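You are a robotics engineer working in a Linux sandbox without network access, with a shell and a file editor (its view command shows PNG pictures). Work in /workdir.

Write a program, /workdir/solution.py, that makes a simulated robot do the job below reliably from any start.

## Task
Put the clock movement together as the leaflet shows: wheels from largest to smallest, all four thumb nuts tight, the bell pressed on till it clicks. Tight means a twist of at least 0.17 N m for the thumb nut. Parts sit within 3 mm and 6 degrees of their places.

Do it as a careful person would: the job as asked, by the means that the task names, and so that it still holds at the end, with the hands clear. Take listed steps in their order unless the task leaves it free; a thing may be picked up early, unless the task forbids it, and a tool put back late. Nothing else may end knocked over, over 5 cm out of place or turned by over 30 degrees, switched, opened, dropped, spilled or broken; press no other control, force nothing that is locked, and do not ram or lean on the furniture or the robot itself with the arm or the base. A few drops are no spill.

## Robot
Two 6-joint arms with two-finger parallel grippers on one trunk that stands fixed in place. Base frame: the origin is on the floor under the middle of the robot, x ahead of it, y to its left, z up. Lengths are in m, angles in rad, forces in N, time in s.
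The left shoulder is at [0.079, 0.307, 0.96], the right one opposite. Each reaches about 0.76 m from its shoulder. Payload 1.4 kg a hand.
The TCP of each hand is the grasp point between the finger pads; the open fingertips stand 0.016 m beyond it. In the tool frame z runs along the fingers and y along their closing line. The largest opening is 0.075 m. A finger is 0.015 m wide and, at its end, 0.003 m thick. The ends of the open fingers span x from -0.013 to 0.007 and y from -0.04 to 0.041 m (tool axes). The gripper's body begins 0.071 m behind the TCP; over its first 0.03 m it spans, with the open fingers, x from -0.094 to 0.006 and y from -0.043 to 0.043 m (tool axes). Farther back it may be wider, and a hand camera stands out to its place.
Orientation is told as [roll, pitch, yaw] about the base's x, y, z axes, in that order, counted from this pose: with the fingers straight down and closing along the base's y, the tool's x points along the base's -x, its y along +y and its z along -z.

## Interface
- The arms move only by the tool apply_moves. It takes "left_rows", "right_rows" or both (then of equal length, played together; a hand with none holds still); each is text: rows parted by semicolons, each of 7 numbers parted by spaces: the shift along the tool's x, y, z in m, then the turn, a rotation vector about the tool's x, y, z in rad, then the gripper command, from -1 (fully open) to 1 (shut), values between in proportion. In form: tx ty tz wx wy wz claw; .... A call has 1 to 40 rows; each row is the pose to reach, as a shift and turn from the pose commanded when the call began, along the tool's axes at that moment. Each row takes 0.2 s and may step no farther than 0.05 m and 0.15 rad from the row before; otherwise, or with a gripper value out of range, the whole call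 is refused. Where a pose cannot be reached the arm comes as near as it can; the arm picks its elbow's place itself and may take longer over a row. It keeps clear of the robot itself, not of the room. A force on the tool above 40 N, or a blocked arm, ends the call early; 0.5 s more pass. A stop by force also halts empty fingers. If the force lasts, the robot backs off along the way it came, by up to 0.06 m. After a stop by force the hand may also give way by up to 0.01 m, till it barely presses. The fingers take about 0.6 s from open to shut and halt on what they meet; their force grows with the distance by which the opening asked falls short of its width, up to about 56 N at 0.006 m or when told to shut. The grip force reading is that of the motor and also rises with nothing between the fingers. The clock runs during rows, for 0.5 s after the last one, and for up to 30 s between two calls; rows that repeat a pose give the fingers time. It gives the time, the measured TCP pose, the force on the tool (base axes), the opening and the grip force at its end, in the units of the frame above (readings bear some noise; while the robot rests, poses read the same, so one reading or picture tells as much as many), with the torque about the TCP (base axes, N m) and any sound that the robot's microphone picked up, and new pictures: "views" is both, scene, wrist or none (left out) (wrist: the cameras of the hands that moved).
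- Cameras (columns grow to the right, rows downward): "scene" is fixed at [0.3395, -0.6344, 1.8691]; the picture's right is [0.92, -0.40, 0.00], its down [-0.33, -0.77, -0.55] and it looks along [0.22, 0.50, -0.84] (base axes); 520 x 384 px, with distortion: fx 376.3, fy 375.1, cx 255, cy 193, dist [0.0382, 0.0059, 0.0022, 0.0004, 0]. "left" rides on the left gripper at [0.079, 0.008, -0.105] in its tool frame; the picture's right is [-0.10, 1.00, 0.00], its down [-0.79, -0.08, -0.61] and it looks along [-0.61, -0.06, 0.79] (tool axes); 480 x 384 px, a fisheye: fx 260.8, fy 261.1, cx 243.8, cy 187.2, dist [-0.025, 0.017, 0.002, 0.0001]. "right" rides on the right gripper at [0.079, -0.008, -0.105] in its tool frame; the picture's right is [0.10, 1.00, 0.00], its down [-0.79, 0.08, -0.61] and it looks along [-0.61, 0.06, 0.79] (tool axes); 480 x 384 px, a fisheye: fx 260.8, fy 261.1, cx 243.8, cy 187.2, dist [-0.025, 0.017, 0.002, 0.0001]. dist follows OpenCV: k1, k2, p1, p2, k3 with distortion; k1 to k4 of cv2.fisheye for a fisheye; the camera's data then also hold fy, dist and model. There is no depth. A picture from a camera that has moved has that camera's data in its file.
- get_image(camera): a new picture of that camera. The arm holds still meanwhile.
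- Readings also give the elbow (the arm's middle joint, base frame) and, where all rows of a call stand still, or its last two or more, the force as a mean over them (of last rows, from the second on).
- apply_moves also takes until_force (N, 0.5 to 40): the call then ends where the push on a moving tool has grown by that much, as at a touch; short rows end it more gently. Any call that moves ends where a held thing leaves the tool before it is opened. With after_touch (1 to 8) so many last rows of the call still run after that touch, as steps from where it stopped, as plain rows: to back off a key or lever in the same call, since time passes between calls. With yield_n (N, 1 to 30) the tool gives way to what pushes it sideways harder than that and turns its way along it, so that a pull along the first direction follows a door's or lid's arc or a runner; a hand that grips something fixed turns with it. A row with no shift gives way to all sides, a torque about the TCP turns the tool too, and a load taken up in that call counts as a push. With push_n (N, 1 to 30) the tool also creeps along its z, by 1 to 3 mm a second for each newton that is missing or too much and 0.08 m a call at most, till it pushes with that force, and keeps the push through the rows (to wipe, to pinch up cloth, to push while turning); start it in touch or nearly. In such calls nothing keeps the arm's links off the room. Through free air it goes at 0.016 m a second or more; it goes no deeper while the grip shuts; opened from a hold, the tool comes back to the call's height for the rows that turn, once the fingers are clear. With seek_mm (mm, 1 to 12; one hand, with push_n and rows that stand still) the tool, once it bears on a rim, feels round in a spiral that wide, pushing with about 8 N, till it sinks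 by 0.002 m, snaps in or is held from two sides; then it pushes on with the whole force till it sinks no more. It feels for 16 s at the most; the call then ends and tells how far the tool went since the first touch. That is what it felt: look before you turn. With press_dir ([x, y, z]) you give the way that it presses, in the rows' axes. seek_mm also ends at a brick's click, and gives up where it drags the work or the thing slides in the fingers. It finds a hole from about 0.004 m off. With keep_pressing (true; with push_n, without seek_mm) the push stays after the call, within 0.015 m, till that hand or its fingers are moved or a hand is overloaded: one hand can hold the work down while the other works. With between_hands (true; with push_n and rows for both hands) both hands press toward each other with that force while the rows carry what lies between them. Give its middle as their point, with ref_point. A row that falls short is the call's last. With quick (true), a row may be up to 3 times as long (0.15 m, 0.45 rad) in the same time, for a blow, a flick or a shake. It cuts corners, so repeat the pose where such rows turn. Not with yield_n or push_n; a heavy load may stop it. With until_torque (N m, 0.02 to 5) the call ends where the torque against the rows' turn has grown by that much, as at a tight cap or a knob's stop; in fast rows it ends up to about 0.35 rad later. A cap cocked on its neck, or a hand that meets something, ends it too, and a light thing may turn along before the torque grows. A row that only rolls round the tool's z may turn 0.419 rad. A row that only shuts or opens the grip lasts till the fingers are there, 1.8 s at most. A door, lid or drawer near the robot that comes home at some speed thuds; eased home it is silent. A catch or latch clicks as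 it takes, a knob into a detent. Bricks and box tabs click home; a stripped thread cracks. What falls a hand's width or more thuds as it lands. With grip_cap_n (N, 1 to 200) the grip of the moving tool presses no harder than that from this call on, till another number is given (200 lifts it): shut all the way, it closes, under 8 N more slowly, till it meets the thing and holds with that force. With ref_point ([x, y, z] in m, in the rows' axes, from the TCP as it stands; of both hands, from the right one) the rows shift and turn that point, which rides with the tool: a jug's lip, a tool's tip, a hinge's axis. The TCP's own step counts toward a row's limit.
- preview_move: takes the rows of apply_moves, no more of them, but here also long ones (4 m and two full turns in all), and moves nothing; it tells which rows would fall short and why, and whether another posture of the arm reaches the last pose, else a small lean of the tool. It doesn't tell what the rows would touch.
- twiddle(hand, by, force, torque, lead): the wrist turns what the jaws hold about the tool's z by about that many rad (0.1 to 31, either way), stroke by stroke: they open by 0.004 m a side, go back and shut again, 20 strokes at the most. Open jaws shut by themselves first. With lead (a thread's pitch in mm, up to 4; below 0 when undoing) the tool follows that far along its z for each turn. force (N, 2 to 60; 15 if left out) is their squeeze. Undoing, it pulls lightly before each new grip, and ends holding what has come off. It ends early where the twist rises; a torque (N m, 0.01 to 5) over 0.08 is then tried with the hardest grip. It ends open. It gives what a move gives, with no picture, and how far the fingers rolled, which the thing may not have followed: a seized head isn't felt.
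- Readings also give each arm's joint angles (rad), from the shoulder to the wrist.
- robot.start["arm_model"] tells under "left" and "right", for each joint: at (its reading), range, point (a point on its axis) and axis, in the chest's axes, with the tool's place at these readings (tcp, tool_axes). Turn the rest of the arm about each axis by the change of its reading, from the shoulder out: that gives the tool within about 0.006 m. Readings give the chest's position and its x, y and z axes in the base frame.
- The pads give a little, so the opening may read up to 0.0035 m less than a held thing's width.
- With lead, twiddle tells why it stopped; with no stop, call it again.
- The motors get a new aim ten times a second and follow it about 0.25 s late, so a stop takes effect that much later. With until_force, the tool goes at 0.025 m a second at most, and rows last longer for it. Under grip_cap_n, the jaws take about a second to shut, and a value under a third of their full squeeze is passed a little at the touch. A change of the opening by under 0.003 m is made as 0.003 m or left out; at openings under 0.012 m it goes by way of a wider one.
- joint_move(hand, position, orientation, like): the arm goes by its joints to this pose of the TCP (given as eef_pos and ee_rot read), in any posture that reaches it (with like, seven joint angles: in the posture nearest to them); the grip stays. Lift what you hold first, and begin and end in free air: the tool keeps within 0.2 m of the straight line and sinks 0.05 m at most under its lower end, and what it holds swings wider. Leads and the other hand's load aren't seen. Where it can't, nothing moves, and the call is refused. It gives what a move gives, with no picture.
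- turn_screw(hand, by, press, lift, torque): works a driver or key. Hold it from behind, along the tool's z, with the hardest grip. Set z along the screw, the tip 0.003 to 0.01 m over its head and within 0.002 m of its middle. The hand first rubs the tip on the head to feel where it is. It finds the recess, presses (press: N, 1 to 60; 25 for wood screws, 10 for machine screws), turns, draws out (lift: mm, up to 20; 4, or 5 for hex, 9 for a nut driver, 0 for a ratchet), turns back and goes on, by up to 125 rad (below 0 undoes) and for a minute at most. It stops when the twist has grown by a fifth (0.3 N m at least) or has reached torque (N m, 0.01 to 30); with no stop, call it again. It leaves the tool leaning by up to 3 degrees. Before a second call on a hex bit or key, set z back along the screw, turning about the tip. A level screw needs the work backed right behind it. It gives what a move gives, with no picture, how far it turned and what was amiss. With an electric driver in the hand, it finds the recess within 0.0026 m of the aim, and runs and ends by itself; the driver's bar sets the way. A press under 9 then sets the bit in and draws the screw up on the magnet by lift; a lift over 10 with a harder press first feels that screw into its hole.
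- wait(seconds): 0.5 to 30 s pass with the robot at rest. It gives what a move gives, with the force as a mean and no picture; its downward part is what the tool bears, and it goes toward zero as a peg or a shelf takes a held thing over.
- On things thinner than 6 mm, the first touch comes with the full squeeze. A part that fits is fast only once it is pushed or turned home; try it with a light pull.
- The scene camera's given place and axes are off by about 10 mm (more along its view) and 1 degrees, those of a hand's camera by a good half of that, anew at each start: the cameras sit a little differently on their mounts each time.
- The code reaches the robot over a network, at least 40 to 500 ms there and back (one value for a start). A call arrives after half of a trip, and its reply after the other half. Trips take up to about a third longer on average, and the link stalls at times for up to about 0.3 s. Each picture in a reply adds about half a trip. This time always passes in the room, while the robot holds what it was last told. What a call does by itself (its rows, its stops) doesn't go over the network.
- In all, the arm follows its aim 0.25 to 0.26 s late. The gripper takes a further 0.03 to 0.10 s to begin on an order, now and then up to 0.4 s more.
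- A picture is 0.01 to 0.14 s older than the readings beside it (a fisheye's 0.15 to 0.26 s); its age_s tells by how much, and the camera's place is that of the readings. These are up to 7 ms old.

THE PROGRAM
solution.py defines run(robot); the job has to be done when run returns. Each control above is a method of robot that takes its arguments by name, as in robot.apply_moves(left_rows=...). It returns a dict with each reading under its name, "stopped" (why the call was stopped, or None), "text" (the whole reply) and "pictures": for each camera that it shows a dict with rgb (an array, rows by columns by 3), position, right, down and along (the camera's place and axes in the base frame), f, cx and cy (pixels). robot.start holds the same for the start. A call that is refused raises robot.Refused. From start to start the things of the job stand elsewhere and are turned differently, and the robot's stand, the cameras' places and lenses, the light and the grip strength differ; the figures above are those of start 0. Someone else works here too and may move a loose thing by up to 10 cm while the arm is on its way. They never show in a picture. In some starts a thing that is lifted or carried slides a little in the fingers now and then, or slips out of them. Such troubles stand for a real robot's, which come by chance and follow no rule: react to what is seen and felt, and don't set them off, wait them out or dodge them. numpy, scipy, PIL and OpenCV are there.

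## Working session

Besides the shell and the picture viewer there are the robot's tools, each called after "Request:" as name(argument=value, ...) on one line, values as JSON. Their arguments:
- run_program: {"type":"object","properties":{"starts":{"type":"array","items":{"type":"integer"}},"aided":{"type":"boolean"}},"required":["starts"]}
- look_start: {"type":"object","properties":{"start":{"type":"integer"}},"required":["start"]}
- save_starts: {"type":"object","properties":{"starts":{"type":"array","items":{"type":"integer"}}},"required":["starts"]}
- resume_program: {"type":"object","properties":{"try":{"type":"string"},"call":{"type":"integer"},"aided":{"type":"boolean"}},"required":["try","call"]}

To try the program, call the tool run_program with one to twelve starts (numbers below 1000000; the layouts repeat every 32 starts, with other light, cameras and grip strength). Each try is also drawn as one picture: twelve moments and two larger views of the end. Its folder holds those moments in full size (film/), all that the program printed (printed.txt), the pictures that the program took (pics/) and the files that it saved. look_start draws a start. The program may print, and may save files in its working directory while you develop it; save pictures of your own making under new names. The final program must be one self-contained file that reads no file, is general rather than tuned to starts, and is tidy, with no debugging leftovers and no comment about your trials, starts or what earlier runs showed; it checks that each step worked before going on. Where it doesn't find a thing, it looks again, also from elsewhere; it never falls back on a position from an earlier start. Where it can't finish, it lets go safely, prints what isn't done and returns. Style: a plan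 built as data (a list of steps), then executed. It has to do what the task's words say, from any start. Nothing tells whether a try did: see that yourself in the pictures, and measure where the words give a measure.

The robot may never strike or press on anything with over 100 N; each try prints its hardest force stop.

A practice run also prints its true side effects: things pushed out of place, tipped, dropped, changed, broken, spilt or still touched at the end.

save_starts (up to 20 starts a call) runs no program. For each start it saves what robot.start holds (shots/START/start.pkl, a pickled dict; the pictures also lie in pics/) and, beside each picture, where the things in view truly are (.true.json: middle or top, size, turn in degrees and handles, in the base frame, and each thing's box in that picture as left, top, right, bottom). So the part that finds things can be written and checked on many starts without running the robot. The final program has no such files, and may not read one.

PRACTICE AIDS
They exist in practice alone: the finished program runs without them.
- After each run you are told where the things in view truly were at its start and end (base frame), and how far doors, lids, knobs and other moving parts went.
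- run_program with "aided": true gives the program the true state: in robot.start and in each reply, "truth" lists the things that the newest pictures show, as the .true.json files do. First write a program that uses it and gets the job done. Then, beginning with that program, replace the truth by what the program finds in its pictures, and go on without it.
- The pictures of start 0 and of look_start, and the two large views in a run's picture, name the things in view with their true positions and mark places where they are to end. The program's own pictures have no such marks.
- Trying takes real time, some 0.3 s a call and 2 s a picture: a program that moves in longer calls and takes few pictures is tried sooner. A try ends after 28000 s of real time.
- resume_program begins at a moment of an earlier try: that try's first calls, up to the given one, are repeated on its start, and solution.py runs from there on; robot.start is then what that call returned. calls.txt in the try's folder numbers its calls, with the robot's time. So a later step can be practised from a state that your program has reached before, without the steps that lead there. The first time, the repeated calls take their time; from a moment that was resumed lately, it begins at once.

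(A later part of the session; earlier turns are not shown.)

```bash
cd /workdir; cat src/50_arm.py src/55_find.py
```

```text
# ---------------------------------------------------------------- moving an arm

PINCH = np.array([-1.5, 0, 11.5]) * MM


def pinching(place, heading, tilt):
    """The tool pose that has the spot between the fingertips at this place."""
    return hand_pose(place, heading, tilt) @ pose(-PINCH)


def between(a, b, part):
    turn = Rotation.from_matrix(b[:3, :3] @ a[:3, :3].T).as_rotvec()
    return pose(a[:3, 3] + (b[:3, 3] - a[:3, 3]) * part, spin(turn * part) @ a[:3, :3])


def straight(a, b, stride=0.02):
    step = step_between(a, b)
    count = max(1, math.ceil(np.linalg.norm(step[:3]) / stride), math.ceil(np.linalg.norm(step[3:]) / 0.13))
    return [between(a, b, (k + 1) / count) for k in range(count)]


class Arm(Limb):
    """Moves are lists of joint angles as the robot reads them; tool poses are true ones."""
    TREMOR = np.array([11, 25, -25, 20, 20, 20]) / 1000
    WRIST_TREMOR = np.array([0, 0, 0, 17, 19, 17]) / 1000
    STIFFNESS = np.array([75, 78, 70, 10.5, 9, 4.5])

    def __init__(self, robot, belief, side):
        super().__init__(belief, side, robot.start)
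        self.robot, self.claw, self.held, self.parked, self.synced = robot, -1.0, None, False, False
        self.aim, self.sag, self.sag_gain = self.joints, np.zeros(6), 1.0
        self.studied, self.sounds = False, []

    @property
    def force(self):
        return np.array(self.reply[self.side + '_contact_force'])

    @property
    def twist(self):
        """How hard the held thing resists a clockwise turn about the upright through the pinch."""
        lever = -self.pose[:3, :3] @ PINCH
        return self.reply[self.side + '_ft_torque'][2] + np.cross(lever, self.force)[2]

    @property
    def heading(self):
        return math.atan2(-self.pose[0, 1], self.pose[1, 1])

    @property
    def pinch(self):
        return carried(self.pose, PINCH)

    @property
    def aimed(self):
        """Where the present aim would take the tool in free air."""
        return self.pose_at(self.aim - self.sag)

    def distance_to(self, place):
        return np.linalg.norm((place - SHOULDER[self.side])[:2])

    def heading_to(self, place):
        return math.atan2(place[1] - SHOULDER[self.side][1], place[0] - SHOULDER[self.side][0])

    def pose_at(self, joints):
        return tool_pose(self.side, joints + self.offsets.value) @ self.play.value

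    def joints_at(self, tool):
        return joints_for(self.side, tool @ inverse(self.play.value))[0] - self.offsets.value

    def aim_at(self, tool):
        return self.joints_at(tool) + self.sag

    def room(self, tool):
        """By how much the pose is within reach, in rad of the joint that is nearest to its end."""
        joints, spare = joints_for(self.side, tool)
        read = joints - self.offsets.value
        return min((read - JOINT_LOW).min(), (JOINT_HIGH - read).min(), read[2] - 0.58, spare * 30)

    def set_opening(self, opening):
        self.claw = float(np.clip(1 - opening / 0.0375, -1, 1))

    def send(self, aims, look=False, **options):
        """Plays the aims in as many calls as it takes; tells whether they ran to their end."""
        while aims:
            part, aims, start = aims[:40], aims[40:], tool_pose(self.side, self.aim)
            steps = [step_between(start, tool_pose(self.side, aim)) for aim in part]
            rows = ';'.join(' '.join(f'{value:.6f}' for value in (*step, self.claw)) for step in steps)
            views = 'wrist' if look and not aims else 'none'
            self.read(self.robot.apply_moves(**{self.side + '_rows': rows}, views=views, **options))
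            self.aim, self.parked = part[-1], False
            self.sounds.append(str(self.reply.get('heard') or ''))
            if self.reply['stopped']:
                self.aim, self.sag_gain, self.synced = self.joints + self.sag, 1.0, False
                return False
        return True

    def move(self, aims, look=False, **options):
        if not self.send(aims, look, **options):
            raise Trouble(f'the {self.side} arm was stopped ({self.reply["stopped"]})')

    def pause(self, rows, look=False):
        self.move([self.aim] * rows, look)

    def sync(self):
        """In free air: after a stop the robot's own aim is unknown, and a move by the joints sets it anew."""
        tool = tool_pose(self.side, self.joints + self.sag)
        self.aim, self.sag_gain = self.joints + self.sag, 1.0
        self.read(self.robot.joint_move(hand=self.side, position=list(tool[:3, 3]), like=self.reply[self.side + '_joint angles'],
                                        orientation=list(Rotation.from_matrix(tool[:3, :3] @ DOWN).as_euler('xyz'))))
        self.synced = True

    def sweep(self, start, end, stride=0.035):
        count = 1
        while True:
            aims = [start + (end - start) * k / count for k in range(count + 1)]
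            tools = [tool_pose(self.side, aim) for aim in aims]
            steps = np.array([step_between(a, b) for a, b in zip(tools, tools[1:])])
            excess = max(np.linalg.norm(steps[:, :3], axis=1).max() / stride, np.linalg.norm(steps[:, 3:], axis=1).max() / 0.12)
            if excess <= 1:
                return aims[1:]
            count = max(count + 1, int(count * excess))

    def through(self, tools, stride=0.035):
        """Aims that lead from the present one through these poses."""
        aims = [self.aim]
        for tool in tools:
            aims += self.sweep(aims[-1], self.aim_at(tool), stride)
        return aims[1:]

    def line(self, tool, stride=0.02):
        return self.through(straight(self.aimed, tool, stride))

    def raised(self, tool, height):
        """The pose lifted to a height, and drawn toward the shoulder as far as the reach asks."""
        tool = shifted(tool, UP * max(0, height - tool[2, 3]))
        inward = unit((SHOULDER[self.side] - tool[:3, 3]) * [1, 1, 0])
        for _ in range(60):
            if self.joints_at(tool)[2] > 0.66:
                break
            tool = shifted(tool, inward * 0.003)
        return tool

    def lift(self, by, look=False):
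        self.sag_gain = 1.0
        self.move(self.line(self.raised(self.pose, self.pose[2, 3] + by), 0.008), look)

    @staticmethod
    def tremor(aim, size, count=8):
        """A fading tremor frees the joints from their friction, so that they come to rest on their aim."""
        return [aim + size * (1 - k / count) * (-1) ** k for k in range(count + 1)]

    def settle(self, aims, look=True):
        self.move(aims + self.tremor(aims[-1], self.TREMOR), look)
        self.sag = self.sag + self.sag_gain * (self.aim - self.joints - self.sag)
        self.sag_gain = max(0.35, self.sag_gain / 2)

    def trim(self, change):
        """Turns joints by a little; a tremor frees those of the wrist, and friction holds the others that are not to turn."""
        aim = np.r_[self.aim[:3], (self.joints + self.sag)[3:]] + change
        self.move(self.tremor(aim, self.WRIST_TREMOR, 6))

    def nod(self, angle, look=False):
        """Lowers the tool by the shoulder alone: on that arc the other joints' friction cannot lead it astray."""
        aims = self.sweep(self.aim, self.aim + [0, angle, 0, 0, 0, 0], 0.003)
        self.move(aims + aims[-1:] * 2, look)

    @property
    def levers(self):
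        """How each joint moves the fingertips."""
        return np.array([(carried(self.pose_at(self.joints + step), PINCH) - self.pinch) / 1e-4 for step in np.eye(6) * 1e-4])

    def creep(self, place):
        """Takes the fingertips the last millimetres: by the wrist, and by the shoulder step by step against its friction."""
        for _ in range(6):
            if np.linalg.norm(place - self.pinch) < 0.9 * MM:
                break
            shoulder, pitch, sway = np.linalg.solve(self.levers[[1, 3, 4]].T, place - self.pinch).clip(-0.03, 0.03)
            self.trim(np.array([0, shoulder, 0, pitch, sway, 0]))
        self.pause(1, True)

    def bias(self, force):
        """How far the soft joints' aims have to lie off for the fingertips to push with this force."""
        return self.levers @ force / self.STIFFNESS

    def relax(self):
        self.move(self.sweep(self.aim, self.joints + self.sag, 0.01))

    def shut(self, look=False):
        self.claw = 1.0
        self.pause(5, look)

    def open(self, opening):
        self.set_opening(opening)
        self.pause(3)


# ---------------------------------------------------------------- finding the things

class Finder:
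    """The things on the bench, and how they are found in pictures."""

    def __init__(self):
        self.belief, self.things = Filter(), []
        self.chest, self.tray, self.rest = self.add('chest', CHEST), self.add('board', TRAY), self.add('plate rest', REST)
        self.plate, self.front = self.add('back plate', BACK_PLATE), self.add('front plate', FRONT_PLATE, 14, 13)
        names = 'spring barrel', 'large wheel', 'middle wheel', 'small wheel'
        self.wheels = [self.add(*wheel, 2 * HUB_RADIUS) for wheel in zip(names, WHEELS, (25.5, 28, 31, 35))]
        self.pillars = [self.add('pillar', PILLAR, 31, 16) for _ in STUDS]
        self.nuts = [self.add('thumb nut', NUT, 10.5, 2 * NUT_RADIUS) for _ in STUDS]
        self.bell = self.add('bell', BELL, 25, 14)
        for thing, at in zip(self.wheels + self.pillars, WHEEL_PEGS + PILLAR_PEGS):
            thing.pins[self.tray] = pose(np.array([*at, BAIZE]) * MM)
            thing.put(self.tray, thing.pins[self.tray], spread(1.2, 0.5, 0.3, 0.01))

    def add(self, *details):
        self.things.append(Thing(self.belief, *details))
        return self.things[-1]

    def evidence(self, thing, looks, most=3, trial=False):
        """Fits the thing in the pictures that show it best, and sums up by how much they speak for it.
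        A trial leaves what is known as it is."""
        ranks, total = [], 0
        for look in looks:
            with look:
                shown = look.shown(thing)
                ranks.append(shown / look.distance(thing) * (shown > 2 * thing.shape.share))
        for rank, look in sorted(zip(ranks, looks), key=lambda pair: -pair[0])[:most]:
            with look:
                if rank > 0 and trial:
                    total += look.try_fit(thing).score
                elif rank > 0 and (look.see(thing) or thing in look.fits):
                    fit = look.fits[thing]
                    total += min(fit.score - thing.shape.needs, fit.good)
            if total < -0.15:
                break
        return total

    def settle_on(self, thing, guesses, sigma, looks, shapes=None):
        """Of the guessed poses keeps the one that the pictures bear out best, if any. What the thing bears has a say."""
        least = 0.3 if thing is self.rest else 0.12
        nothing, results = (least, self.belief.state(), thing.shape), []
        for guess, thing.shape in zip(guesses, shapes or [thing.shape] * len(guesses)):
            thing.put(None, guess, sigma)
            total = self.evidence(thing, looks)
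            if total > least:
                total += sum(max(0, self.evidence(other, looks, 1)) for other in self.things if other.bearer is thing)
            results.append((total, self.belief.state(), thing.shape))
            self.belief.restore(nothing[1])
        best, state, thing.shape = max([nothing, *results], key=lambda result: result[0])
        self.belief.restore(state)
        thing.found = best > least
        return thing.found

    def could_stand(self, thing, at):
        """Whether the pose is before the chest and outside the other things."""
        if self.chest.known and not 0.01 < -carried(inverse(self.chest.pose), at[:3, 3])[0] < 0.4:
            return False
        body = np.array([at[:3, 3] + UP * z for z in (0.012, 0.02)])
        aside = (thing, self.chest, self.rest, self.front if thing is self.rest else None)
        return all(other.shape.distance(carried(inverse(other.pose), body)).min() > 0.008 for other in self.things
                   if other.known and other not in aside)

    def spots(self, thing, looks):
        """Poses on the bench at which something like the thing shows, the likeliest first."""
        found = []
        for look in looks:
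            with look:
                camera = look.limb.camera
                middle = (camera[:3, 3] + unit(camera[:3, 2] * [1, 1, 0]) * 0.12) * [1, 1, 0] + UP * BENCH
                found += look.picture.scan(camera, thing.shape, middle, 0.24, 14 if thing.shape.round else 2)
        spots = []
        for _, at in sorted(found, key=lambda pair: -pair[0]):
            if self.could_stand(thing, at) and all(np.linalg.norm(at[:3, 3] - other[:3, 3]) > 0.02 for other in spots):
                spots.append(at)
        return spots

    def find_chest(self, looks):
        guesses = [upright(x, y, BENCH) for x in np.arange(0.55, 0.87, 0.05) for y in (-0.15, -0.09, -0.03)]
        return self.settle_on(self.chest, guesses, spread(15, 1, 0.1, 1), looks)

    def find(self, thing, looks, anywhere=True):
        """Looks for a thing that stands on one of its pins, or anywhere on the bench."""
        thing.found, thing.shape = False, thing.standing if thing.fallen else thing.shape
        guesses = self.spots(thing, looks)[:8 if thing.shape.round else 4] if anywhere else []
        guesses += [bearer.pose @ local for bearer, local in thing.pins.items() if bearer.known]
        sigma = spread(4, 0.5, 0.3, 0.01) if thing.shape.round else spread(10, 0.5, 0.2, 4)
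        if thing in (self.plate, self.tray):
            guesses += [guess @ upright(0, 0, 0, math.pi) for guess in guesses]
        if thing is self.front:
            guesses, sigma = [shifted(guess, UP * REST_HEIGHT * MM / 2) for guess in guesses], spread(10, 5, 3, 4)
        return self.settle_on(thing, guesses, sigma, looks)

    def ground(self, points):
        """These spots, raised onto the board or the plate that lies there."""
        level = np.full(points.shape[:-1], BENCH)
        for thing in self.tray, self.plate, self.front:
            if thing.known and thing.bearer is None:
                local = carried(inverse(thing.pose), points)
                for solid in (solid for solid in thing.shape.solids if solid.depth):
                    level = np.maximum(level, (thing.place[2] + solid.high * MM) * (solid.beside(local) < 0))
        return np.concatenate([points[..., :2], level[..., None]], -1)

    def oddities(self, thing, looks, count):
        """Spots at which something small shows that is none of the known things; those near where the thing was come first."""
        xs, ys = np.arange(-0.38, -0.012, 0.002), np.arange(-0.52, 0.56, 0.002)
        grid = self.ground(np.dstack([*np.meshgrid(xs, ys, indexing='ij'), np.zeros((len(xs), len(ys)))]) + self.chest.place)
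        others = [other for other in self.things if other.known and other is not self.chest]
        total, views = 0, 0.5
        for look in looks:
            with look:
                blind = look.picture.blind.copy()
                for other in others:
                    if other.shape.small and look.distance(other) < 0.45:
                        look.picture.cover(carried(inverse(look.limb.camera) @ other.pose, other.shape.points * [1.2, 1.2, 1]))
                knots, shown = look.picture.knots(look.limb.camera, grid + UP * 0.008)
                total, views, look.picture.blind = total + np.sqrt(knots.clip(0)), views + shown, blind
        worth, spots = (total / views / (1 + np.linalg.norm(grid - thing.place, axis=2) / 0.3)).astype(np.float32), []
        for _ in range(count):
            row, column = np.unravel_index(worth.argmax(), worth.shape)
            spots.append(grid[row, column])
            cv2.circle(worth, (int(column), int(row)), 10, 0, -1)
        return spots

    def find_fallen(self, thing, looks):
        """Looks for a round part in each of the ways in which it can have come to rest."""
        thing.found, turned, sigma, ranked = False, TURNED[thing.standing], spread(5, 1, 3, 9), []
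        shapes = [Fallen(turned, tilt * DEG) for tilt in (0, *turned.rests)]
        for spot in self.oddities(thing, looks, 10):
            for thing.shape in shapes:
                middle, fits = thing.shape.points.mean(0) * [1, 1, 0], []
                for yaw in np.arange(0, 360, 30 if math.sin(thing.shape.tilt) > 0.1 else 360) * DEG:
                    thing.put(None, upright(*spot, yaw) @ pose(-middle), sigma)
                    fits.append((self.evidence(thing, looks, 1, True), thing.shape, thing.pose))
                ranked += sorted(fits, key=lambda fit: -fit[0])[:2]
        _, shapes, guesses = zip(*sorted(ranked, key=lambda fit: -fit[0])[:16])
        thing.shape = thing.standing
        if self.settle_on(thing, guesses, sigma, looks, shapes) and thing.shape.tilt == 0:
            thing.shape = thing.standing
            thing.put(None, upright(*thing.place), thing.doubt(2, 0.7, 0.5, 1))
        return thing.found

    @staticmethod
    def compare(things, looks):
        for look in looks:
            with look:
                for thing in things:
                    look.see(thing)

    def take_stock(self, looks):
        """Gives up the places of the loose things that these pictures speak against, and looks for all that is missing."""
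        large, small = [self.tray, self.front, self.plate, self.rest], [self.bell] + self.nuts + self.wheels + self.pillars
        for group in (large, small):
            loose = [thing for thing in group if thing.bearer in (None, self.tray)]
            for thing in loose:
                if thing.known and thing is not self.rest and self.evidence(thing, looks) < 0:
                    thing.found = False
            for thing in loose:
                if not thing.found:
                    self.find(thing, looks)
            if group is large:
                self.compare([self.chest] + loose, looks)
        if not self.rest.found and self.front.known and self.front.bearer is None and self.front.place[2] > BENCH + 0.005:
            self.rest.put(None, upright(*self.front.place[:2], BENCH, math.pi / 2), spread(8, 0.1, 0.1, 8))
```

```bash
cd /workdir; cat src/60_bench.py src/65_stance.py src/72_right.py src/80_plan.py
```

```text
# ---------------------------------------------------------------- getting about over the bench, and looking

TRAVEL = 0.93
WIDE_OPEN = 0.075
SIDES = 0, 0.4, -0.4


class Bench(Finder):
    def __init__(self, robot):
        super().__init__()
        self.robot, self.missed = robot, []
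        self.left, self.right = self.arms = [Arm(robot, self.belief, side) for side in SHOULDER]

    @staticmethod
    def arm_points(arm, tool, opening):
        """Points on the hand and on the motor that stands out from the wrist."""
        joints = joints_for(arm.side, tool)[0]
        motor = carried(tool, -LINKS[5]) + spin(UP * joints[0]) @ spin((0, joints[1:4].sum(), 0)) @ [-0.036, 0, 0]
        return np.vstack([carried(tool, hand_points(round(opening, 3))), motor + [[0.045, 0, 0], [0.032, 0.032, 0], [0.032, -0.032, 0]]])

    def clearance(self, arm, tool, opening, but=()):
        """How far a hand in this pose keeps from the things, and (with some allowance) from the bench and the chest."""
        points = self.arm_points(arm, tool, opening)
        gaps = [points[:, 2].min() - BENCH + 0.003]
        for thing in self.things:
            if thing.known and thing not in but and not isinstance(thing.bearer, Arm):
                near = points[points[:, 2] < BENCH + 0.13] if thing is not self.chest else points
                if len(near):
                    gaps.append(thing.shape.distance(carried(inverse(thing.pose), near)).min() - 0.006 * (thing is self.chest))
        return min(gaps)

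    def off_the_chest(self, arm, tool):
        """The pose, drawn back so far that the arm and its load pass the knobs."""
        points = self.arm_points(arm, tool, WIDE_OPEN)
        if arm.held:
            points = np.vstack([points, carried(tool @ arm.held.local.value, arm.held.shape.points)])
        depth = Drawers().intrusion(carried(inverse(self.chest.pose), points)) + 0.02 if self.chest.known else 0
        return shifted(tool, [-max(0, depth), 0, 0])

    def route(self, arm, tool, height=TRAVEL):
        """Aims that go up to a height, across, and down to the pose; the other arm is sent out of the way first."""
        for other in self.arms:
            if other is not arm and not other.parked:
                self.park(other)
        return self.way(arm, tool, height)

    def way(self, arm, tool, height):
        first, last = (arm.joints_at(arm.raised(end, height)) for end in (arm.aimed, tool))
        across = [arm.raised(arm.pose_at(joints), height) for joints in [first] + arm.sweep(first, last, 0.03)]
        return arm.through([self.off_the_chest(arm, via) for via in across] + [tool], 0.04)

    def park(self, arm):
        side = np.sign(SHOULDER[arm.side][1])
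        arm.move(self.way(arm, hand_pose((0.25, 0.45 * side, 0.98), 0.6 * side, 0.1), TRAVEL + 0.02))
        arm.parked = True

    def vantage(self, arm, spot, height, turn):
        """The most upright pose at this height from which the hand's camera has a clear view of the spot."""
        for tilt in np.arange(4, 46, 2) * DEG:
            tool = hand_pose(UP * height, arm.heading_to(spot) + turn, tilt)
            camera = tool @ arm.mount.value
            sight = camera[:3, :3] @ [0, -0.25, 1]
            tool = shifted(tool, spot - camera[:3, 3] - sight * (spot[2] - camera[2, 3]) / sight[2])
            if arm.room(tool) > 0.08 and np.allclose(self.off_the_chest(arm, tool), tool):
                return tool
        return None

    def glance(self, arm):
        if arm.side not in arm.reply.get('pictures', {}):
            arm.reply['pictures'] = self.robot.get_image(camera=arm.side)['pictures']
        return Look(arm, self.things)

    def view(self, arm, spot, height=TRAVEL, turn=0.0):
        """Goes to look at the spot; gives the picture in a list, which is empty where there is no vantage."""
        tool = self.vantage(arm, spot, height, turn)
        if tool is None:
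            return []
        if not arm.held:
            arm.set_opening(WIDE_OPEN)
        aims = self.route(arm, tool, min(height, TRAVEL))
        arm.move(aims + aims[-1:] * 2, True)
        return [self.glance(arm)]

    def calibrate(self):
        """Sets each arm's aim and finds its camera's place on the hand."""
        for arm in self.arms:
            arm.sync()
            if not any(arm.fit_mount(self.robot.get_image(camera=arm.side)['pictures'][arm.side]) for _ in range(3)):
                print(f'The {arm.side} fingers are hard to make out; going by the given place of that camera.')

    def survey_chest(self):
        looks = []
        for heading in (0.25, 0.0, 0.5):
            for arm in self.arms:
                way = -heading * np.sign(SHOULDER[arm.side][1])
                place = SHOULDER[arm.side] + [0.25 * math.cos(way), 0.25 * math.sin(way), 0.02]
                aims = self.way(arm, hand_pose(place, way, 25 * DEG), TRAVEL)
                arm.move(aims + aims[-1:] * 2, True)
                looks.append(self.glance(arm))
            if self.find_chest(looks):
                return looks
        raise Trouble('the chest of drawers was not found')

    def sweep_views(self, turn):
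        """Pictures of the whole bench, each taken by the nearer hand."""
        looks = []
        for k, across in enumerate(np.linspace(0.46, -0.42, 12)):
            depth = (0.1, 0.22)[(k + (turn != 0)) % 2]
            spot = self.chest.place + [-depth, across, 0]
            looks += self.view(self.left if spot[1] > 0 else self.right, spot, TRAVEL, turn)
        return looks

    def survey(self):
        """Adds pictures of the whole bench, from one side after another, till all things are found."""
        self.calibrate()
        looks, wanted = self.survey_chest(), [thing for thing in self.things if thing is not self.rest]
        for turn in SIDES:
            looks += self.sweep_views(turn)
            self.take_stock(looks)
            if all(thing.known for thing in wanted):
                return
        raise Trouble('not found: ' + ', '.join(thing.name for thing in wanted if not thing.known))

    def locate(self, thing, looks):
        """Tells whether these pictures show where the thing is."""
        may_lie = thing.standing in TURNED
        if thing.bearer is self.plate and self.plate.known and not thing.fast and self.evidence(thing, looks) < 0:
            thing.lose()
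        if may_lie and (thing.dropped or thing.fallen):
            thing.found = False
            self.compare([other for other in self.things if other is not self.chest and not isinstance(other.bearer, Arm)], looks)
            if self.find(thing, looks, False) or self.find_fallen(thing, looks):
                return True
        self.take_stock(looks)
        return thing.known or may_lie and thing.bearer is not self.plate and self.find_fallen(thing, looks)

    def look_for(self, thing):
        """Looks round about the place where the thing was and, if that fails, everywhere."""
        spot, looks = thing.place * [1, 1, 0] + UP * BENCH, []
        for arm in sorted(self.arms, key=lambda arm: arm.distance_to(spot) + 0.2 * bool(arm.held)):
            if not looks:
                for turn in SIDES:
                    looks += self.view(arm, spot + [0, 0.15 * turn, 0], TRAVEL, turn)
        for turn in SIDES:
            if looks and self.locate(thing, looks):
                return
            looks += self.sweep_views(turn)
        if not self.locate(thing, looks):
            raise Trouble(f'the {thing.name} was not found')


# ---------------------------------------------------------------- choosing how to take a thing

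@dataclass(eq=False)
class Fitting:
    """A thing, its seat on the back plate, and how far the pin that it goes over stands above that seat."""
    thing: Thing
    seat: np.ndarray
    top: float

    @property
    def care(self):
        """How much an upright hand matters: a short thing in a tilted hand is hard to judge."""
        return 2.5 if self.thing.shape is NUT else 1.0


@dataclass
class Stance:
    """The hand's tilt, and its headings where it takes a thing and where it gives it up."""
    cost: float = math.inf
    arm: Arm = None
    tilt: float = 0.0
    take: float = 0.0
    give: float = 0.0


TILTS = np.arange(8, 51, 3) * DEG
TURNS = np.arange(-90, 91, 10) * DEG
WIDER_TO_TAKE, WIDER_TO_LEAVE = 0.02, 0.009
RELAY_COST = 3.0
BENCH_DEPTH = 0.35


def tilt_cost(tilt):
    return 0.15 * tilt / DEG + 0.02 * np.maximum(0, tilt / DEG - 25) ** 2


def cheapest(stances):
    return min([Stance(), *stances], key=lambda stance: stance.cost)


class Chooser(Bench):
    def awkwardness(self, arm, thing, place, heading, tilt, wider, rise):
        """How crowded and how twisted a pinch of the thing at this place is; infinite where it can't be done."""
        tool = pinching(place + UP * thing.pinch, heading, tilt)
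        if min(arm.room(tool), arm.room(shifted(tool, UP * rise))) < 0.07:
            return math.inf
        gap = self.clearance(arm, tool, thing.width + wider, [thing]) / MM
        return math.inf if gap < 1 else max(0, 7 - gap) + 1.5 * abs(wrapped(heading - arm.heading_to(place)))

    def giving(self, arm, thing, goal, top, tilt, headings=None):
        headings = arm.heading_to(goal[:3, 3]) + TURNS if headings is None else headings
        return min((self.awkwardness(arm, thing, goal[:3, 3], heading, tilt, WIDER_TO_LEAVE, top + 0.016), heading)
                   for heading in headings)

    def stance(self, arm, thing, start, goal, top, care=1.0):
        """The best way for this arm to carry the thing from one pose to another; the hand's tilt can't change on the way."""
        found = []
        for tilt in TILTS:
            if tilt_cost(tilt) * care > cheapest(found).cost:
                break
            takes = sorted((self.awkwardness(arm, thing, start[:3, 3], heading, tilt, WIDER_TO_TAKE, 0.036), heading)
                           for heading in arm.heading_to(start[:3, 3]) + TURNS)
            for cost, take in takes[:1] if thing.shape.round else takes:
                if cost < math.inf:
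                    bearing, turn = arm.heading_to(goal[:3, 3]), yaw_of(goal) - yaw_of(start)
                    headings = None if thing.shape.round else [bearing + wrapped(take + turn - bearing, math.pi)]
                    more, give = self.giving(arm, thing, goal, top, tilt, headings)
                    found.append(Stance(cost + more + tilt_cost(tilt) * care, arm, tilt, take, give))
        return cheapest(found)

    def free_room(self, points, but, overhang=0.0):
        """How far these spots on the bench lie from the things, from the chest's knobs and from the bench's front edge."""
        depth = -carried(inverse(self.chest.pose), points)[..., 0]
        gaps = [BENCH_DEPTH + overhang - depth, depth + overhang - Drawers.KNOB_LENGTH * MM]
        for thing in self.things:
            if thing.known and thing.bearer is None and thing not in (self.chest, *but):
                local = carried(inverse(upright(*thing.place, yaw_of(thing.pose))), points)
                gaps += [solid.beside(local) for solid in thing.shape.solids]
        return np.min(gaps, 0)

    def free_poses(self, thing, shape=None):
        """Poses in which the thing can be stood on the bench, each with the room round it."""
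        shape = shape or thing.shape
        ys = [other.place[1] for other in self.things if other.known and other is not self.chest]
        yaws = [0.0] if shape.round else np.arange(0, 180, 22.5) * DEG
        poses = [upright(x, y, BENCH, yaw) for x in self.chest.place[0] - np.arange(0.1, BENCH_DEPTH, 0.015)
                 for y in np.arange(min(ys), max(ys), 0.015) for yaw in yaws]
        gaps = self.free_room(np.array([carried(at, shape.points[::3]) for at in poses]), [thing]).min(1)
        return [(at, gap) for at, gap in zip(poses, gaps) if gap > 0.014]

    def relay(self, thing, goal, top, care):
        """The best way over a stop on the bench, where the thing is taken anew with another tilt or by the other hand."""
        best, free = (math.inf, None, None), self.free_poses(thing)
        for first in self.arms:
            for second in self.arms:
                def promise(option):
                    place = option[0][:3, 3]
                    return (max(first.distance_to(place), first.distance_to(thing.place))
                            + 2 * max(second.distance_to(place), second.distance_to(goal[:3, 3]) - 0.03) - min(option[1], 0.04))

                for stop, _ in sorted(free, key=promise)[:9:2]:
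                    there = self.stance(first, thing, thing.pose, stop, 0, 0.25)
                    if there.cost + RELAY_COST < best[0]:
                        cost = there.cost + RELAY_COST + self.stance(second, thing, stop, goal, top, care).cost
                        best = min(best, (cost, there, stop), key=lambda option: option[0])
        return best


# ---------------------------------------------------------------- standing up a part that has fallen

LEANS = np.arange(-40, 46, 5) * DEG
ACROSS = np.array([90, -90, 65, -65, 0]) * DEG


class Righter(Handler):
    def ways_to_take(self, arm, thing):
        """Grips across the axis of a fallen part: the cost, the heading, the lean, and which way the lean has to change."""
        bearing, on_its_head = arm.heading_to(thing.place), thing.shape.tilt > 3
        for way in 1, -1:
            along = bearing + wrapped(yaw_of(thing.pose) + (way < 0) * math.pi - bearing)
            for heading in bearing + ACROSS if on_its_head else [along]:
                for lean in LEANS:
                    cost = self.awkwardness(arm, thing, thing.place, heading, lean, WIDER_TO_TAKE, 0.036)
                    hand = carried(pinching(thing.place + UP * thing.pinch, heading, lean), hand_points(thing.width + 0.003))
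                    if cost < math.inf and not thing.shape.touches(carried(inverse(thing.pose), hand)):
                        yield cost + 0.5 * tilt_cost(abs(lean)), heading, lean, way

    def ways_to_give(self, arm, thing, free):
        """For each lean the best open spot, and a heading at which the part lies handy for a further turn."""
        stops = sorted(free, key=lambda option: max(0.4, arm.distance_to(option[0][:3, 3])) - 2 * min(option[1], 0.07))[:40:4]
        for lean in LEANS:
            cost, k, heading = min(((self.awkwardness(arm, thing, stop[:3, 3], heading, lean, WIDER_TO_LEAVE, 0.036)
                                     + 8 * (turn == 0) + 0.3 * k, k, heading)
                                    for k, (stop, _) in enumerate(stops) for turn in ACROSS
                                    for heading in [arm.heading_to(stop[:3, 3]) + turn]), default=(math.inf, 0, 0))
            if cost < math.inf:
                yield cost + 0.5 * tilt_cost(abs(lean)), heading, lean, stops[k][0]

    def roll_over(self, thing):
        """Takes a fallen part, turns it toward upright by as much as the hand can lean, and sets it down."""
        shape, plans = thing.shape, []
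        free = self.free_poses(thing, thing.standing)
        for arm in self.arms:
            takes = list(self.ways_to_take(arm, thing))
            for more, give, end, stop in self.ways_to_give(arm, thing, free) if takes else ():
                for cost, take, start, way in takes:
                    left = shape.tilt - way * (end - start)
                    plans.append((Stance(cost + more + abs(left) / DEG, arm, start, take, give), end, way, left, stop))
        if not plans:
            raise Trouble(f'no hand can take the fallen {thing.name}')
        stance, end, way, left, stop = min(plans, key=lambda plan: plan[0].cost)
        self.pick(thing, stance)
        spot = carried(thing.local.value, UP * shape.spot)
        thing.shape = Fallen(TURNED[thing.standing], left)
        axes = hand_pose((0, 0, 0), 0, end)[:3, :3].T @ spin(UP * (way < 0) * math.pi)
        thing.put(stance.arm, pose(spot, axes) @ pose(-UP * thing.shape.spot), thing.doubt(0.5, 0.5, 2, 0.5))
        self.set_down(stance.arm, upright(*stop[:3, 3], stance.give), stance.give)

    def stand_up(self, thing):
        """Sees to it that the thing's place is known and that it stands upright."""
        for _ in range(6):
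            if not thing.known:
                self.look_for(thing)
            if not thing.fallen:
                return
            if isinstance(thing.bearer, Arm):
                self.put_away(thing.bearer)
            else:
                self.roll_over(thing)
            thing.lose()
        raise Trouble(f'the {thing.name} could not be stood up')


# ---------------------------------------------------------------- the plan

ATTEMPTS = 6


@dataclass
class Step:
    words: str
    action: object
    details: tuple = ()


def fitting(thing, at, seat, top):
    return Fitting(thing, pose(np.array([*at, seat]) * MM), (top - seat) * MM)


def make_plan(job):
    wheels = [fitting(wheel, at, PLATE_TOP, PIN_TOP) for wheel, at in zip(job.wheels, PINS)]
    pillars = [fitting(pillar, at, PLATE_TOP, STUD_TOP) for pillar, at in zip(job.pillars, STUDS)]
    front = fitting(job.front, (0, 0), FRONT_SEAT, STUD_TOP + 0.5)
    nuts = [fitting(nut, at, THREAD_START, STUD_TOP) for nut, at in zip(job.nuts, STUDS)]
    bell = fitting(job.bell, (0, 0), BELL_SEAT, BELL_SEAT + 10)
    return [
        Step('find the parts', job.survey),
        Step('bring the back plate within reach', job.slide_plate, ([*wheels, *pillars, front, *nuts, bell],)),
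        Step('share out the pillars and the nuts', job.far_ones_first, (pillars, nuts)),
        *(Step(f'put the {wheel.thing.name} on its pin', job.mount, (wheel,)) for wheel in wheels),
        *(Step(f'put pillar {k} on its stud', job.mount, (pillar,)) for k, pillar in enumerate(pillars, 1)),
        Step('put the front plate on', job.close_movement, (front,)),
        *(Step(f'screw thumb nut {k} tight', job.screw_down, (nut,)) for k, nut in enumerate(nuts, 1)),
        Step('press the bell on', job.press_home, (bell,)),
        Step('take the hands clear', job.stand_clear),
    ]


def attempt(job, step, tries, troubled=False):
    """Does a step; after trouble it puts things in order and tries again. Tells whether the step worked."""
    for _ in range(tries):
        try:
            if troubled:
                job.recover()
            step.action(*step.details)
            return True
        except (Trouble, job.robot.Refused) as trouble:
            print(f'Trouble with "{step.words}": {trouble}')
            troubled = True
    return False


def run(robot):
    job = Assembler(robot)
    plan = make_plan(job)
    for done, step in enumerate(plan):
        if not attempt(job, step, ATTEMPTS):
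            job.missed.clear()
            attempt(job, plan[-1], 3, True)
            print('Not done: ' + '; '.join(step.words for step in plan[done:-1]))
            return
    print('The clock movement is put together.')
```

```bash
cd /workdir; cat src/70_handle.py src/75_slide.py
```

```text
# ---------------------------------------------------------------- picking up, and putting over a pin

FEELING_ROUND = np.array([(0, 0), (0, 0), (-1.8, 0), (1.8, 0), (0, 1.5), (0, -1.5), (-3.5, 0), (3.5, 0)]) * MM
FEELING_CLOSELY = np.array([(0, 0), (0, 0), (0, 0), (-1.1, 0), (1.1, 0), (0, 1.1), (0, -1.1), (0, 0), (-2, 0), (2, 0)]) * MM
SOUNDING = np.array([0, 4]) * MM


class Handler(Chooser):
    def look(self, arm, target=None, doubt=None, anew=False):
        """Updates what is known from a picture of this hand: the large things first, for they tell best how the hand stands."""
        look = self.glance(arm)
        for thing in sorted(self.things, key=lambda thing: (thing.shape.small, thing is not target, -look.shown(thing))):
            if thing is arm.held:
                look.see_held(thing, anew)
            elif thing is target and doubt is not None:
                look.see(thing, doubt)
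            elif thing is not self.chest and not isinstance(thing.bearer, Arm):
                look.see(thing, None if thing.shape.small or thing.bearer else thing.doubt(6, 0.1, 0.1, 3))
        return look

    def watch(self, arm, thing, within):
        """Looks, and makes sure that the thing is still there, within so many mm."""
        for doubt in within, 2 * within:
            look = self.look(arm, thing, thing.doubt(doubt, 0.2, 0.1, doubt / 2))
            if look.saw(thing) or thing not in look.fits or thing.fast and look.saw(self.plate):
                return
            arm.pause(1, True)
        if look.fits[thing].score > thing.shape.needs - 0.12:
            return
        self.missed.append(thing)
        raise Trouble(f'the {thing.name} is not where it was')

    def study(self, arm):
        """Views of the back plate from three sides tell how this arm's readings are off."""
        for turn in () if arm.studied else (0.6, -0.6, 0):
            if self.view(arm, self.plate.place + UP * 0.04, TRAVEL + 0.02, turn):
                self.look(arm, self.plate)
        arm.studied = True

    def approach(self, arm, thing, tool):
        """Goes to the travelling height over the pose, and looks whether it is safe to go down."""
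        aims = self.route(arm, arm.raised(tool, TRAVEL))
        arm.move(aims + aims[-1:] * 2, True)
        self.watch(arm, thing, 6)

    def straddle(self, arm, thing, spot, heading, tilt, heights):
        """Brings the open fingertips down round a spot of the thing."""
        self.approach(arm, thing, pinching(carried(thing.pose, spot) + UP * heights[0], heading, tilt))
        for up in heights:
            arm.settle(arm.line(pinching(carried(thing.pose, spot) + UP * up, heading, tilt)))
            self.watch(arm, thing, 3)
        self.centre(arm, thing, spot, heading, tilt)

    def centre(self, arm, thing, spot, heading, tilt, aims=None):
        """Brings the fingertips closely round the spot, first by these aims if any are given."""
        miss = np.ones(3)
        for _ in range(5):
            if np.linalg.norm(miss) > 7 * MM:
                arm.settle(aims or arm.line(pinching(carried(thing.pose, spot), heading, tilt)))
            else:
                arm.creep(carried(thing.pose, spot))
            self.watch(arm, thing, 2)
            aims, miss = None, arm.pinch - carried(thing.pose, spot)
            if np.linalg.norm(miss[:2]) < (2.3 if thing.fast else 1.6) * MM and abs(miss[2]) < 2 * MM:
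                return
        if np.linalg.norm(miss) > 4 * MM:
            raise Trouble(f'the fingers did not get round the {thing.name}')

    @staticmethod
    def take_over(arm, thing):
        """From now on the hand bears the thing, which the pads have squared up between them."""
        local = inverse(arm.pose) @ thing.pose
        axis = unit(local[:3, 2] * [1, 0, 1])
        across = unit(local[:3, 0] - axis * (local[:3, 0] @ axis))
        foot = carried(local, UP * thing.pinch) * [1, 0, 1] - axis * thing.pinch
        thing.put(arm, pose(foot, np.c_[across, np.cross(axis, across), axis]), thing.doubt(0.5, 0.5, 0.7, 1))
        arm.held, thing.dropped = thing, False

    def pick(self, thing, stance):
        arm = stance.arm
        self.study(arm)
        arm.set_opening(thing.width + WIDER_TO_TAKE)
        self.straddle(arm, thing, UP * thing.pinch, stance.take, stance.tilt, (0.035, 0.016 - thing.pinch / 4))
        arm.shut(True)
        if abs(arm.opening + 0.0015 - thing.width) > 0.003:
            raise Trouble(f'the fingers did not close on the {thing.name} as they should')
        self.take_over(arm, thing)
        self.look(arm, anew=True)
        arm.lift(0.036)
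        arm.lift(0.014, True)
        self.check_hold(arm)
        self.look(arm, anew=True)

    @staticmethod
    def check_hold(arm):
        if arm.opening < arm.held.width / 2:
            raise Trouble(f'the {arm.held.name} has slipped out of the fingers')

    @staticmethod
    def holding(arm, goal, heading):
        """The tool pose that has the held thing at the goal: upright, or leaning a little to spare the arm a full stretch."""
        local = arm.held.local.value
        tool = hand_pose((0, 0, 0), heading, math.atan2(-local[0, 2], -local[2, 2]))
        tool = pose(axes=spin(np.cross((tool @ local)[:3, 2], UP))) @ tool
        if not arm.held.shape.round:
            tool = upright(0, 0, 0, wrapped(yaw_of(goal) - yaw_of(tool @ local), math.pi)) @ tool
        for lean in range(4):
            leaning = pose(axes=spin(-tool[:3, 1] * lean * DEG)) @ tool
            placed = shifted(leaning, goal[:3, 3] - (leaning @ local)[:3, 3])
            if arm.joints_at(placed)[2] > 0.6:
                break
        return placed

    @staticmethod
    def nodded(arm, joints, level):
        """The joint angles after a nod that takes the held thing's foot to this level."""
        for _ in range(3):
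            foot = (arm.pose_at(joints) @ arm.held.local.value)[:3, 3]
            joints = joints + np.eye(6)[1] * (foot[2] - level) / (arm.distance_to(foot) - LINKS[0, 0])
        return joints

    def miss(self, arm, joints, goal):
        """By how much a nod from these joint angles would miss the goal: along x and y, and by the turn at the corners."""
        at = arm.pose_at(self.nodded(arm, joints, goal[2, 3])) @ arm.held.local.value
        turn = 0 if arm.held.shape.round else wrapped(yaw_of(at) - yaw_of(goal), math.pi)
        return np.r_[at[:2, 3] - goal[:2, 3], turn * np.hypot(*STUDS[0]) * MM]

    def hover(self, arm, goal, heading, height):
        return arm.pose_at(self.nodded(arm, arm.joints_at(self.holding(arm, goal, heading)), goal[2, 3] + height))

    def take_aim(self, arm, goal, heading):
        """Holds the thing over a goal (a function, as each picture tells more of it) so that a nod will take it there."""
        for _ in range(4):
            arm.settle(arm.line(self.hover(arm, goal(), heading, 0.01)))
            self.watch(arm, self.plate, 3)
            if np.linalg.norm(self.miss(arm, arm.joints, goal())) < 3 * MM and arm.held.place[2] > goal()[2, 3] + 4 * MM:
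                break
        for _ in range(3):
            if np.linalg.norm(self.miss(arm, arm.joints, goal())) < 0.7 * MM:
                break
            for _ in range(4):
                miss = self.miss(arm, arm.joints, goal())
                if np.linalg.norm(miss) < 0.5 * MM:
                    break
                slopes = np.array([self.miss(arm, arm.joints + step, goal()) - miss for step in np.eye(6)[3:] * 1e-3]).T / 1e-3
                damping = np.diag([1e-5, 1e-5, 1e-2 if arm.held.shape.round else 1e-5])
                arm.trim(np.r_[0, 0, 0, -np.linalg.solve(slopes.T @ slopes + damping, slopes.T @ miss).clip(-0.06, 0.06)])
            self.watch(arm, self.plate, 2)

    def sink(self, arm, level, depth):
        """Nods down to a level and on, till the held thing is so deep below it or bears on something; tells whether it bears."""
        free, still = arm.force[2], 0
        arm.nod(self.nodded(arm, arm.joints, level - MM)[1] - arm.joints[1] + 0.008)
        for _ in range(10):
            height = arm.held.place[2]
            if height < level - depth or still >= 3 or arm.force[2] - free > 6:
                break
            arm.nod(0.006)
            still = still + 1 if arm.held.place[2] > height - 0.7 * MM else 0
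        return arm.held.place[2] >= level - depth

    def off_seat(self, fitting):
        """Where the thing's foot is, counted from its seat."""
        return carried(inverse(self.plate.pose @ fitting.seat), fitting.thing.place)

    def bear_at(self, arm, fitting, height):
        """The held thing bears at this height over its seat. That tells what pictures tell least: how far from the camera it is."""
        thing = fitting.thing
        sight = unit(thing.place - arm.camera[:3, 3])
        way = 17 * sight * sight[2] + UP
        wrong = np.clip(height - self.off_seat(fitting)[2], -3.5 * MM, 3.5 * MM)
        thing.local.value = shifted(thing.local.value, arm.pose[:3, :3].T @ way * wrong / way[2])

    def put_over(self, arm, fitting, heading):
        """Gets the held thing's hole over the top of its pin; where it bears on the pin, tries a little to the side.
        A nut is first made to bear beside its hole."""
        def goal():
            return shifted(self.plate.pose @ fitting.seat, spin(UP * heading) @ [*aside, fitting.top] - drift)

        shape, depth = fitting.thing.shape, min(fitting.top - 0.5 * MM, 8 * MM)
        aside, drift = np.zeros(2), np.zeros(3)
        self.approach(arm, self.plate, self.hover(arm, goal(), heading, 0.018))
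        self.check_hold(arm)
        arm.settle(arm.line(self.hover(arm, goal(), heading, 0.018)))
        self.watch(arm, self.plate, 3)
        for aside in [SOUNDING] * (shape is NUT) + list(FEELING_ROUND if shape.round else FEELING_CLOSELY):
            self.take_aim(arm, goal, heading)
            above = arm.aim - np.eye(6)[1] * 0.015
            bears = self.sink(arm, goal()[2, 3], depth + 2 * MM * (aside is SOUNDING))
            self.look(arm, self.plate)
            self.check_hold(arm)
            off = self.off_seat(fitting)
            if off[2] < fitting.top - 0.62 * depth and np.linalg.norm(off[:2]) < 5 * MM and aside is not SOUNDING:
                return
            if bears and shape.round:
                self.bear_at(arm, fitting, fitting.top)
            elif bears:
                drift = (0.5 * (drift + arm.held.place - goal()[:3, 3]) * [1, 1, 0]).clip(-2.5 * MM, 2.5 * MM)
            arm.move(arm.sweep(arm.aim, above))
        raise Trouble(f'the {fitting.thing.name} did not go over its pin')

    def lower(self, arm, fitting, heading):
        """Slides the held thing down its pin."""
        for beyond in 0.004, 0.008, 0.012, 0.016:
            aims = arm.line(self.holding(arm, shifted(self.plate.pose @ fitting.seat, -UP * beyond), heading), 0.004)
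            arm.move(aims + (arm.tremor(aims[-1], arm.WRIST_TREMOR, 6) if beyond > 0.01 else aims[-1:]))
            if self.off_seat(fitting)[2] < 1.5 * MM:
                break
        self.look(arm, self.plate)
        self.check_hold(arm)
        if self.off_seat(fitting)[2] > max(6 * MM, fitting.top / 2):
            raise Trouble(f'the {fitting.thing.name} is stuck on its pin')
        if fitting.thing.shape is NUT:
            self.bear_at(arm, fitting, 0)
            if np.linalg.norm(self.off_seat(fitting)[:2]) > 5 * MM:
                raise Trouble('the thumb nut is beside its stud')

    def hand_over(self, arm, seat):
        """From now on the back plate bears the held thing."""
        thing, arm.held = arm.held, None
        turn = 0 if thing.shape.round else round((yaw_of(thing.pose) - yaw_of(self.plate.pose)) / math.pi) * math.pi
        thing.put(self.plate, seat @ upright(0, 0, 0, turn), thing.doubt(0.4, 0.7, 0.5, 0.5))
        self.belief.loosen(self.plate.local, spread(0.5, 0, 0, 0.3))

    @staticmethod
    def withdraw(arm, opening):
        arm.relax()
        arm.open(opening)
        arm.sag = np.zeros(6)
        arm.lift(0.055, True)

    def set_down(self, arm, goal, heading):
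        thing = arm.held
        arm.move(self.route(arm, arm.raised(self.hover(arm, goal, heading, 0.02), TRAVEL)))
        for height in 0.025, 0.01:
            arm.settle(arm.line(self.hover(arm, goal, heading, height)))
            self.look(arm)
        self.sink(arm, BENCH, 0.015)
        arm.held = None
        thing.put(None, upright(*thing.place[:2], BENCH, yaw_of(thing.pose)), thing.doubt(2, 0.3, 0.1, 2))
        self.withdraw(arm, thing.width + WIDER_TO_LEAVE)
        self.look(arm, thing, thing.doubt(4, 0.1, 0.1, 3))

    def put_away(self, arm):
        """Stands the held thing on the nearest free spot of the bench."""
        thing, local = arm.held, arm.held.local.value
        for goal, _ in sorted(self.free_poses(thing), key=lambda option: np.linalg.norm(option[0][:2, 3] - thing.place[:2]) - 2 * min(option[1], 0.04))[:200]:
            cost, heading = self.giving(arm, thing, goal, 0, math.atan2(-local[0, 2], -local[2, 2]), self.headings_for(arm, goal))
            if cost < math.inf:
                return self.set_down(arm, goal, heading)
        raise Trouble(f'there is no free spot for the {thing.name}')

    def headings_for(self, arm, goal):
        """The headings at which the hand may hold its load at the goal; None for all."""
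        if arm.held.shape.round:
            return None
        bearing = arm.heading_to(goal[:3, 3])
        return [bearing + wrapped(arm.heading + yaw_of(goal) - yaw_of(arm.held.pose) - bearing, math.pi)]

    def fetch(self, fitting):
        """Gets the thing into a hand that can take it to its seat; gives that arm and its heading there."""
        thing, goal = fitting.thing, self.plate.pose @ fitting.seat
        if isinstance(thing.bearer, Arm):
            arm, local = thing.bearer, thing.local.value
            cost, heading = self.giving(arm, thing, goal, fitting.top, math.atan2(-local[0, 2], -local[2, 2]), self.headings_for(arm, goal))
            if cost < math.inf:
                return arm, heading
            self.put_away(arm)

        def direct():
            return cheapest(self.stance(arm, thing, thing.pose, goal, fitting.top, fitting.care) for arm in self.arms)

        stance = direct()
        if stance.cost > 2 * RELAY_COST:
            cost, there, stop = self.relay(thing, goal, fitting.top, fitting.care)
            if cost < stance.cost:
                self.pick(thing, there)
                self.set_down(there.arm, stop, there.give)
                stance = direct()
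        if stance.arm is None:
            self.missed.append(thing)
            raise Trouble(f'no hand can take the {thing.name} to its place')
        self.pick(thing, stance)
        return stance.arm, stance.give


# ---------------------------------------------------------------- sliding the back plate within reach

STRIDE = 0.014
STUD_PINCH, STUD_OPENING = 0.046, 0.022
GYRATION = 0.055
BASE = oblong(84, 62, 0, ANY)[0].points[::2] * MM


def laid_out(states, points):
    """Where these points of the back plate lie for each state (x, y, yaw), as complex numbers."""
    return (states[:, 0] + 1j * states[:, 1])[:, None] + np.exp(1j * states[:, 2:]) * (np.asarray(points)[:, :2] @ [1, 1j])


def trailed(states, spot, pull):
    """The states after a pull at a spot, about which the plate is free to swing."""
    lever = spot - (states[:, 0] + 1j * states[:, 1])
    turn = (lever.conj() * pull).imag / (GYRATION ** 2 + abs(lever) ** 2)
    middle = spot + pull - lever * np.exp(1j * turn)
    return np.c_[middle.real, middle.imag, states[:, 2] + turn]


def reach_cost(distance):
    """About what the tilt costs that a hand needs at this distance from its shoulder."""
    return tilt_cost(np.interp(distance, (0.49, 0.545, 0.585, 0.62, 0.65, 0.9), (8, 20, 30, 40, 50, 150)) * DEG)


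class Slider(Righter):
    def plate_state(self):
        return np.array([[*self.plate.place[:2], yaw_of(self.plate.pose)]])

    def strain(self, states, fittings):
        """How hard the work would be with the back plate in each of these states."""
        seats, total = laid_out(states, [fitting.seat[:3, 3] for fitting in fittings]), 0
        for fitting, seat in zip(fittings, seats.T):
            turned, ways = fitting.thing.shape is NUT, []
            cramped = reach_cost(0.72 - 2 * (self.chest.place[0] - seat.real))
            for arm in self.arms:
                there = np.maximum(cramped, reach_cost(abs(seat - complex(*SHOULDER[arm.side][:2])) + 0.02 * turned))
                ways.append(there * (1 + turned) + (reach_cost(arm.distance_to(fitting.thing.place)) - there).clip(0, 1.5 * RELAY_COST))
            total = total + np.minimum(*ways)
            if fitting.thing.shape in (NUT, BELL):
                gap = abs(laid_out(states, BASE) - complex(*fitting.thing.place[:2])).min(1)
                total = total + 400 * (0.036 - gap).clip(0)
        return total

    def plan_slide(self, fittings, price):
        """A beam search over short pulls at the studs, behind which the plate trails. The price is that of starting at each stud.
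        Gives the first pulls, as long as they are at one stud: that stud and the spots to which it goes."""
        corner = np.array([self.chest.place[0] - 0.5, -0.7, 0])
        grid = np.dstack([*np.meshgrid(np.arange(200), np.arange(460), indexing='ij'), np.zeros((200, 460))]) * 0.003 + corner
        room, studs = self.free_room(grid, [self.plate], 0.01), np.array(STUDS) * MM

        def gaps(states):
            cells = (laid_out(states, BASE) - complex(*corner[:2])) / 0.003
            return room[cells.real.round().astype(int).clip(0, 199), cells.imag.round().astype(int).clip(0, 459)].min(1)

        states = self.plate_state()
        best, margin = (self.strain(states, fittings)[0], ()), min(0.002, gaps(states)[0] - 0.003)
        costs, paths = np.zeros(1), [()]
        for _ in range(22):
            parent, stud, veer = (part.ravel() for part in np.meshgrid(range(len(states)), range(4), np.linspace(-1.2, 1.2, 7)))
            spot = laid_out(states, studs)[parent, stud]
            lever = spot - laid_out(states, [(0, 0)])[parent, 0]
            pull = STRIDE * lever / abs(lever) * np.exp(1j * veer)
            last = np.array([path[-1][0] if path else -1 for path in paths])[parent]
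            states = trailed(states[parent], spot, pull)
            gap = gaps(states)
            costs = costs[parent] + 0.12 + 150 * (0.009 - gap).clip(0) + np.where(last < 0, np.array(price)[stud], 2.0 * (last != stud))
            within = np.min([abs(spot + pull - complex(*place[:2])) for place in SHOULDER.values()], 0) < 0.615
            totals = np.where(within & (gap >= margin), costs + self.strain(states, fittings), math.inf)
            order = np.argsort(totals)[:np.isfinite(totals).sum()]
            cells = np.c_[states / [0.008, 0.008, 0.12], stud][order].round()
            keep = order[np.sort(np.unique(cells, axis=0, return_index=True)[1])][:600]
            if not len(keep):
                break
            paths = [paths[parent[k]] + ((stud[k], spot[k] + pull[k]),) for k in keep]
            states, costs = states[keep], costs[keep]
            best = min(best, (totals[keep[0]], paths[0]), key=lambda option: option[0])
        self.debug = best  #DEV
        leg = list(takewhile(lambda pull: pull[0] == best[1][0][0], best[1]))
        return (leg[0][0], [np.array([spot.real, spot.imag, BENCH + STUD_PINCH]) for _, spot in leg]) if leg else (None, [])

    def stud_spot(self, stud):
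        return np.array([*np.array(STUDS[stud]) * MM, STUD_PINCH])

    def can_pull(self, arm, tool):
        return arm.room(tool) > 0.05 and self.clearance(arm, tool, STUD_OPENING, [self.plate]) > 0.002

    def stud_stance(self, stud, spots=()):
        """How to pinch a stud low down, so that the plate doesn't tip, and so that it can be pulled to the most of these spots."""
        spot, found = carried(self.plate.pose, self.stud_spot(stud)), []
        for arm in self.arms:
            for tilt in TILTS[3:]:
                for heading in arm.heading_to(spot) + TURNS[5:-5]:
                    tool = pinching(spot, heading, tilt)
                    if min(arm.room(tool), arm.room(shifted(tool, UP * 0.045))) > 0.07:
                        gap = self.clearance(arm, tool, STUD_OPENING) / MM
                        if gap > 3:
                            reached = sum(1 for _ in takewhile(lambda to: self.can_pull(arm, pinching(to, heading, tilt)), spots))
                            cost = (tilt_cost(tilt) + max(0, 7 - gap) + 1.5 * abs(heading - arm.heading_to(spot))
                                    + 30 * (1 / (1 + reached) - 1 / (1 + len(spots))))
                            found.append(Stance(cost, arm, tilt, heading))
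        return cheapest(found)

    def pull(self, stance, stud, spots):
        """Pulls the pinched stud from spot to spot, the aim leading by as much as the arm trails. Tells whether it got through."""
        arm = stance.arm
        for spot in spots:
            start = arm.pinch
            for part in 0.5, 1:
                tool = pinching(start + (spot - start) * [part, part, 1], stance.take, stance.tilt)
                if not self.can_pull(arm, tool):
                    return False
                arm.move(arm.through([tool], 0.004) + [arm.aim_at(tool)], part == 1)
                arm.sag = arm.sag + 0.6 * (arm.aim - arm.joints - arm.sag)
            was = complex(*carried(self.plate.pose, self.stud_spot(stud))[:2])
            x, y, yaw = trailed(self.plate_state(), was, complex(*(arm.pinch - start)[:2]))[0]
            self.plate.put(None, upright(x, y, BENCH, yaw), spread(2, 0.3, 0.1, 2))
            self.watch(arm, self.plate, 6)
        return True

    def slide_plate(self, fittings):
        """Pulls the back plate by its studs to where the hands work best, if that is worth the while."""
        useless = []
        for price in 6, 2, 2, 2, 3, 3, 4, 5, 6:
            prices = [math.inf if stud in useless else price + 0.2 * self.stud_stance(stud).cost for stud in range(4)]
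            stud, spots = self.plan_slide(fittings, prices)
            if not spots:
                return
            stance, start = self.stud_stance(stud, spots[:8]), carried(self.plate.pose, self.stud_spot(stud))
            arm = stance.arm
            self.study(arm)
            arm.set_opening(STUD_OPENING)
            self.straddle(arm, self.plate, self.stud_spot(stud), stance.take, stance.tilt, (0.05, 0.025))
            arm.shut()
            if not 0.002 < arm.opening < 0.009:
                raise Trouble('the fingers missed the stud')
            for _ in range(12):
                chosen, spots = self.plan_slide(fittings, [2.5 * (other != stud) for other in range(4)])
                if chosen != stud or not self.pull(stance, stud, spots[:3]):
                    break
            arm.sag = np.zeros(6)
            self.withdraw(arm, STUD_OPENING)
            self.watch(arm, self.plate, 4)
            self.left.studied = self.right.studied = False
            useless = useless + [stud] if np.linalg.norm(carried(self.plate.pose, self.stud_spot(stud)) - start) < STRIDE / 2 else []
```

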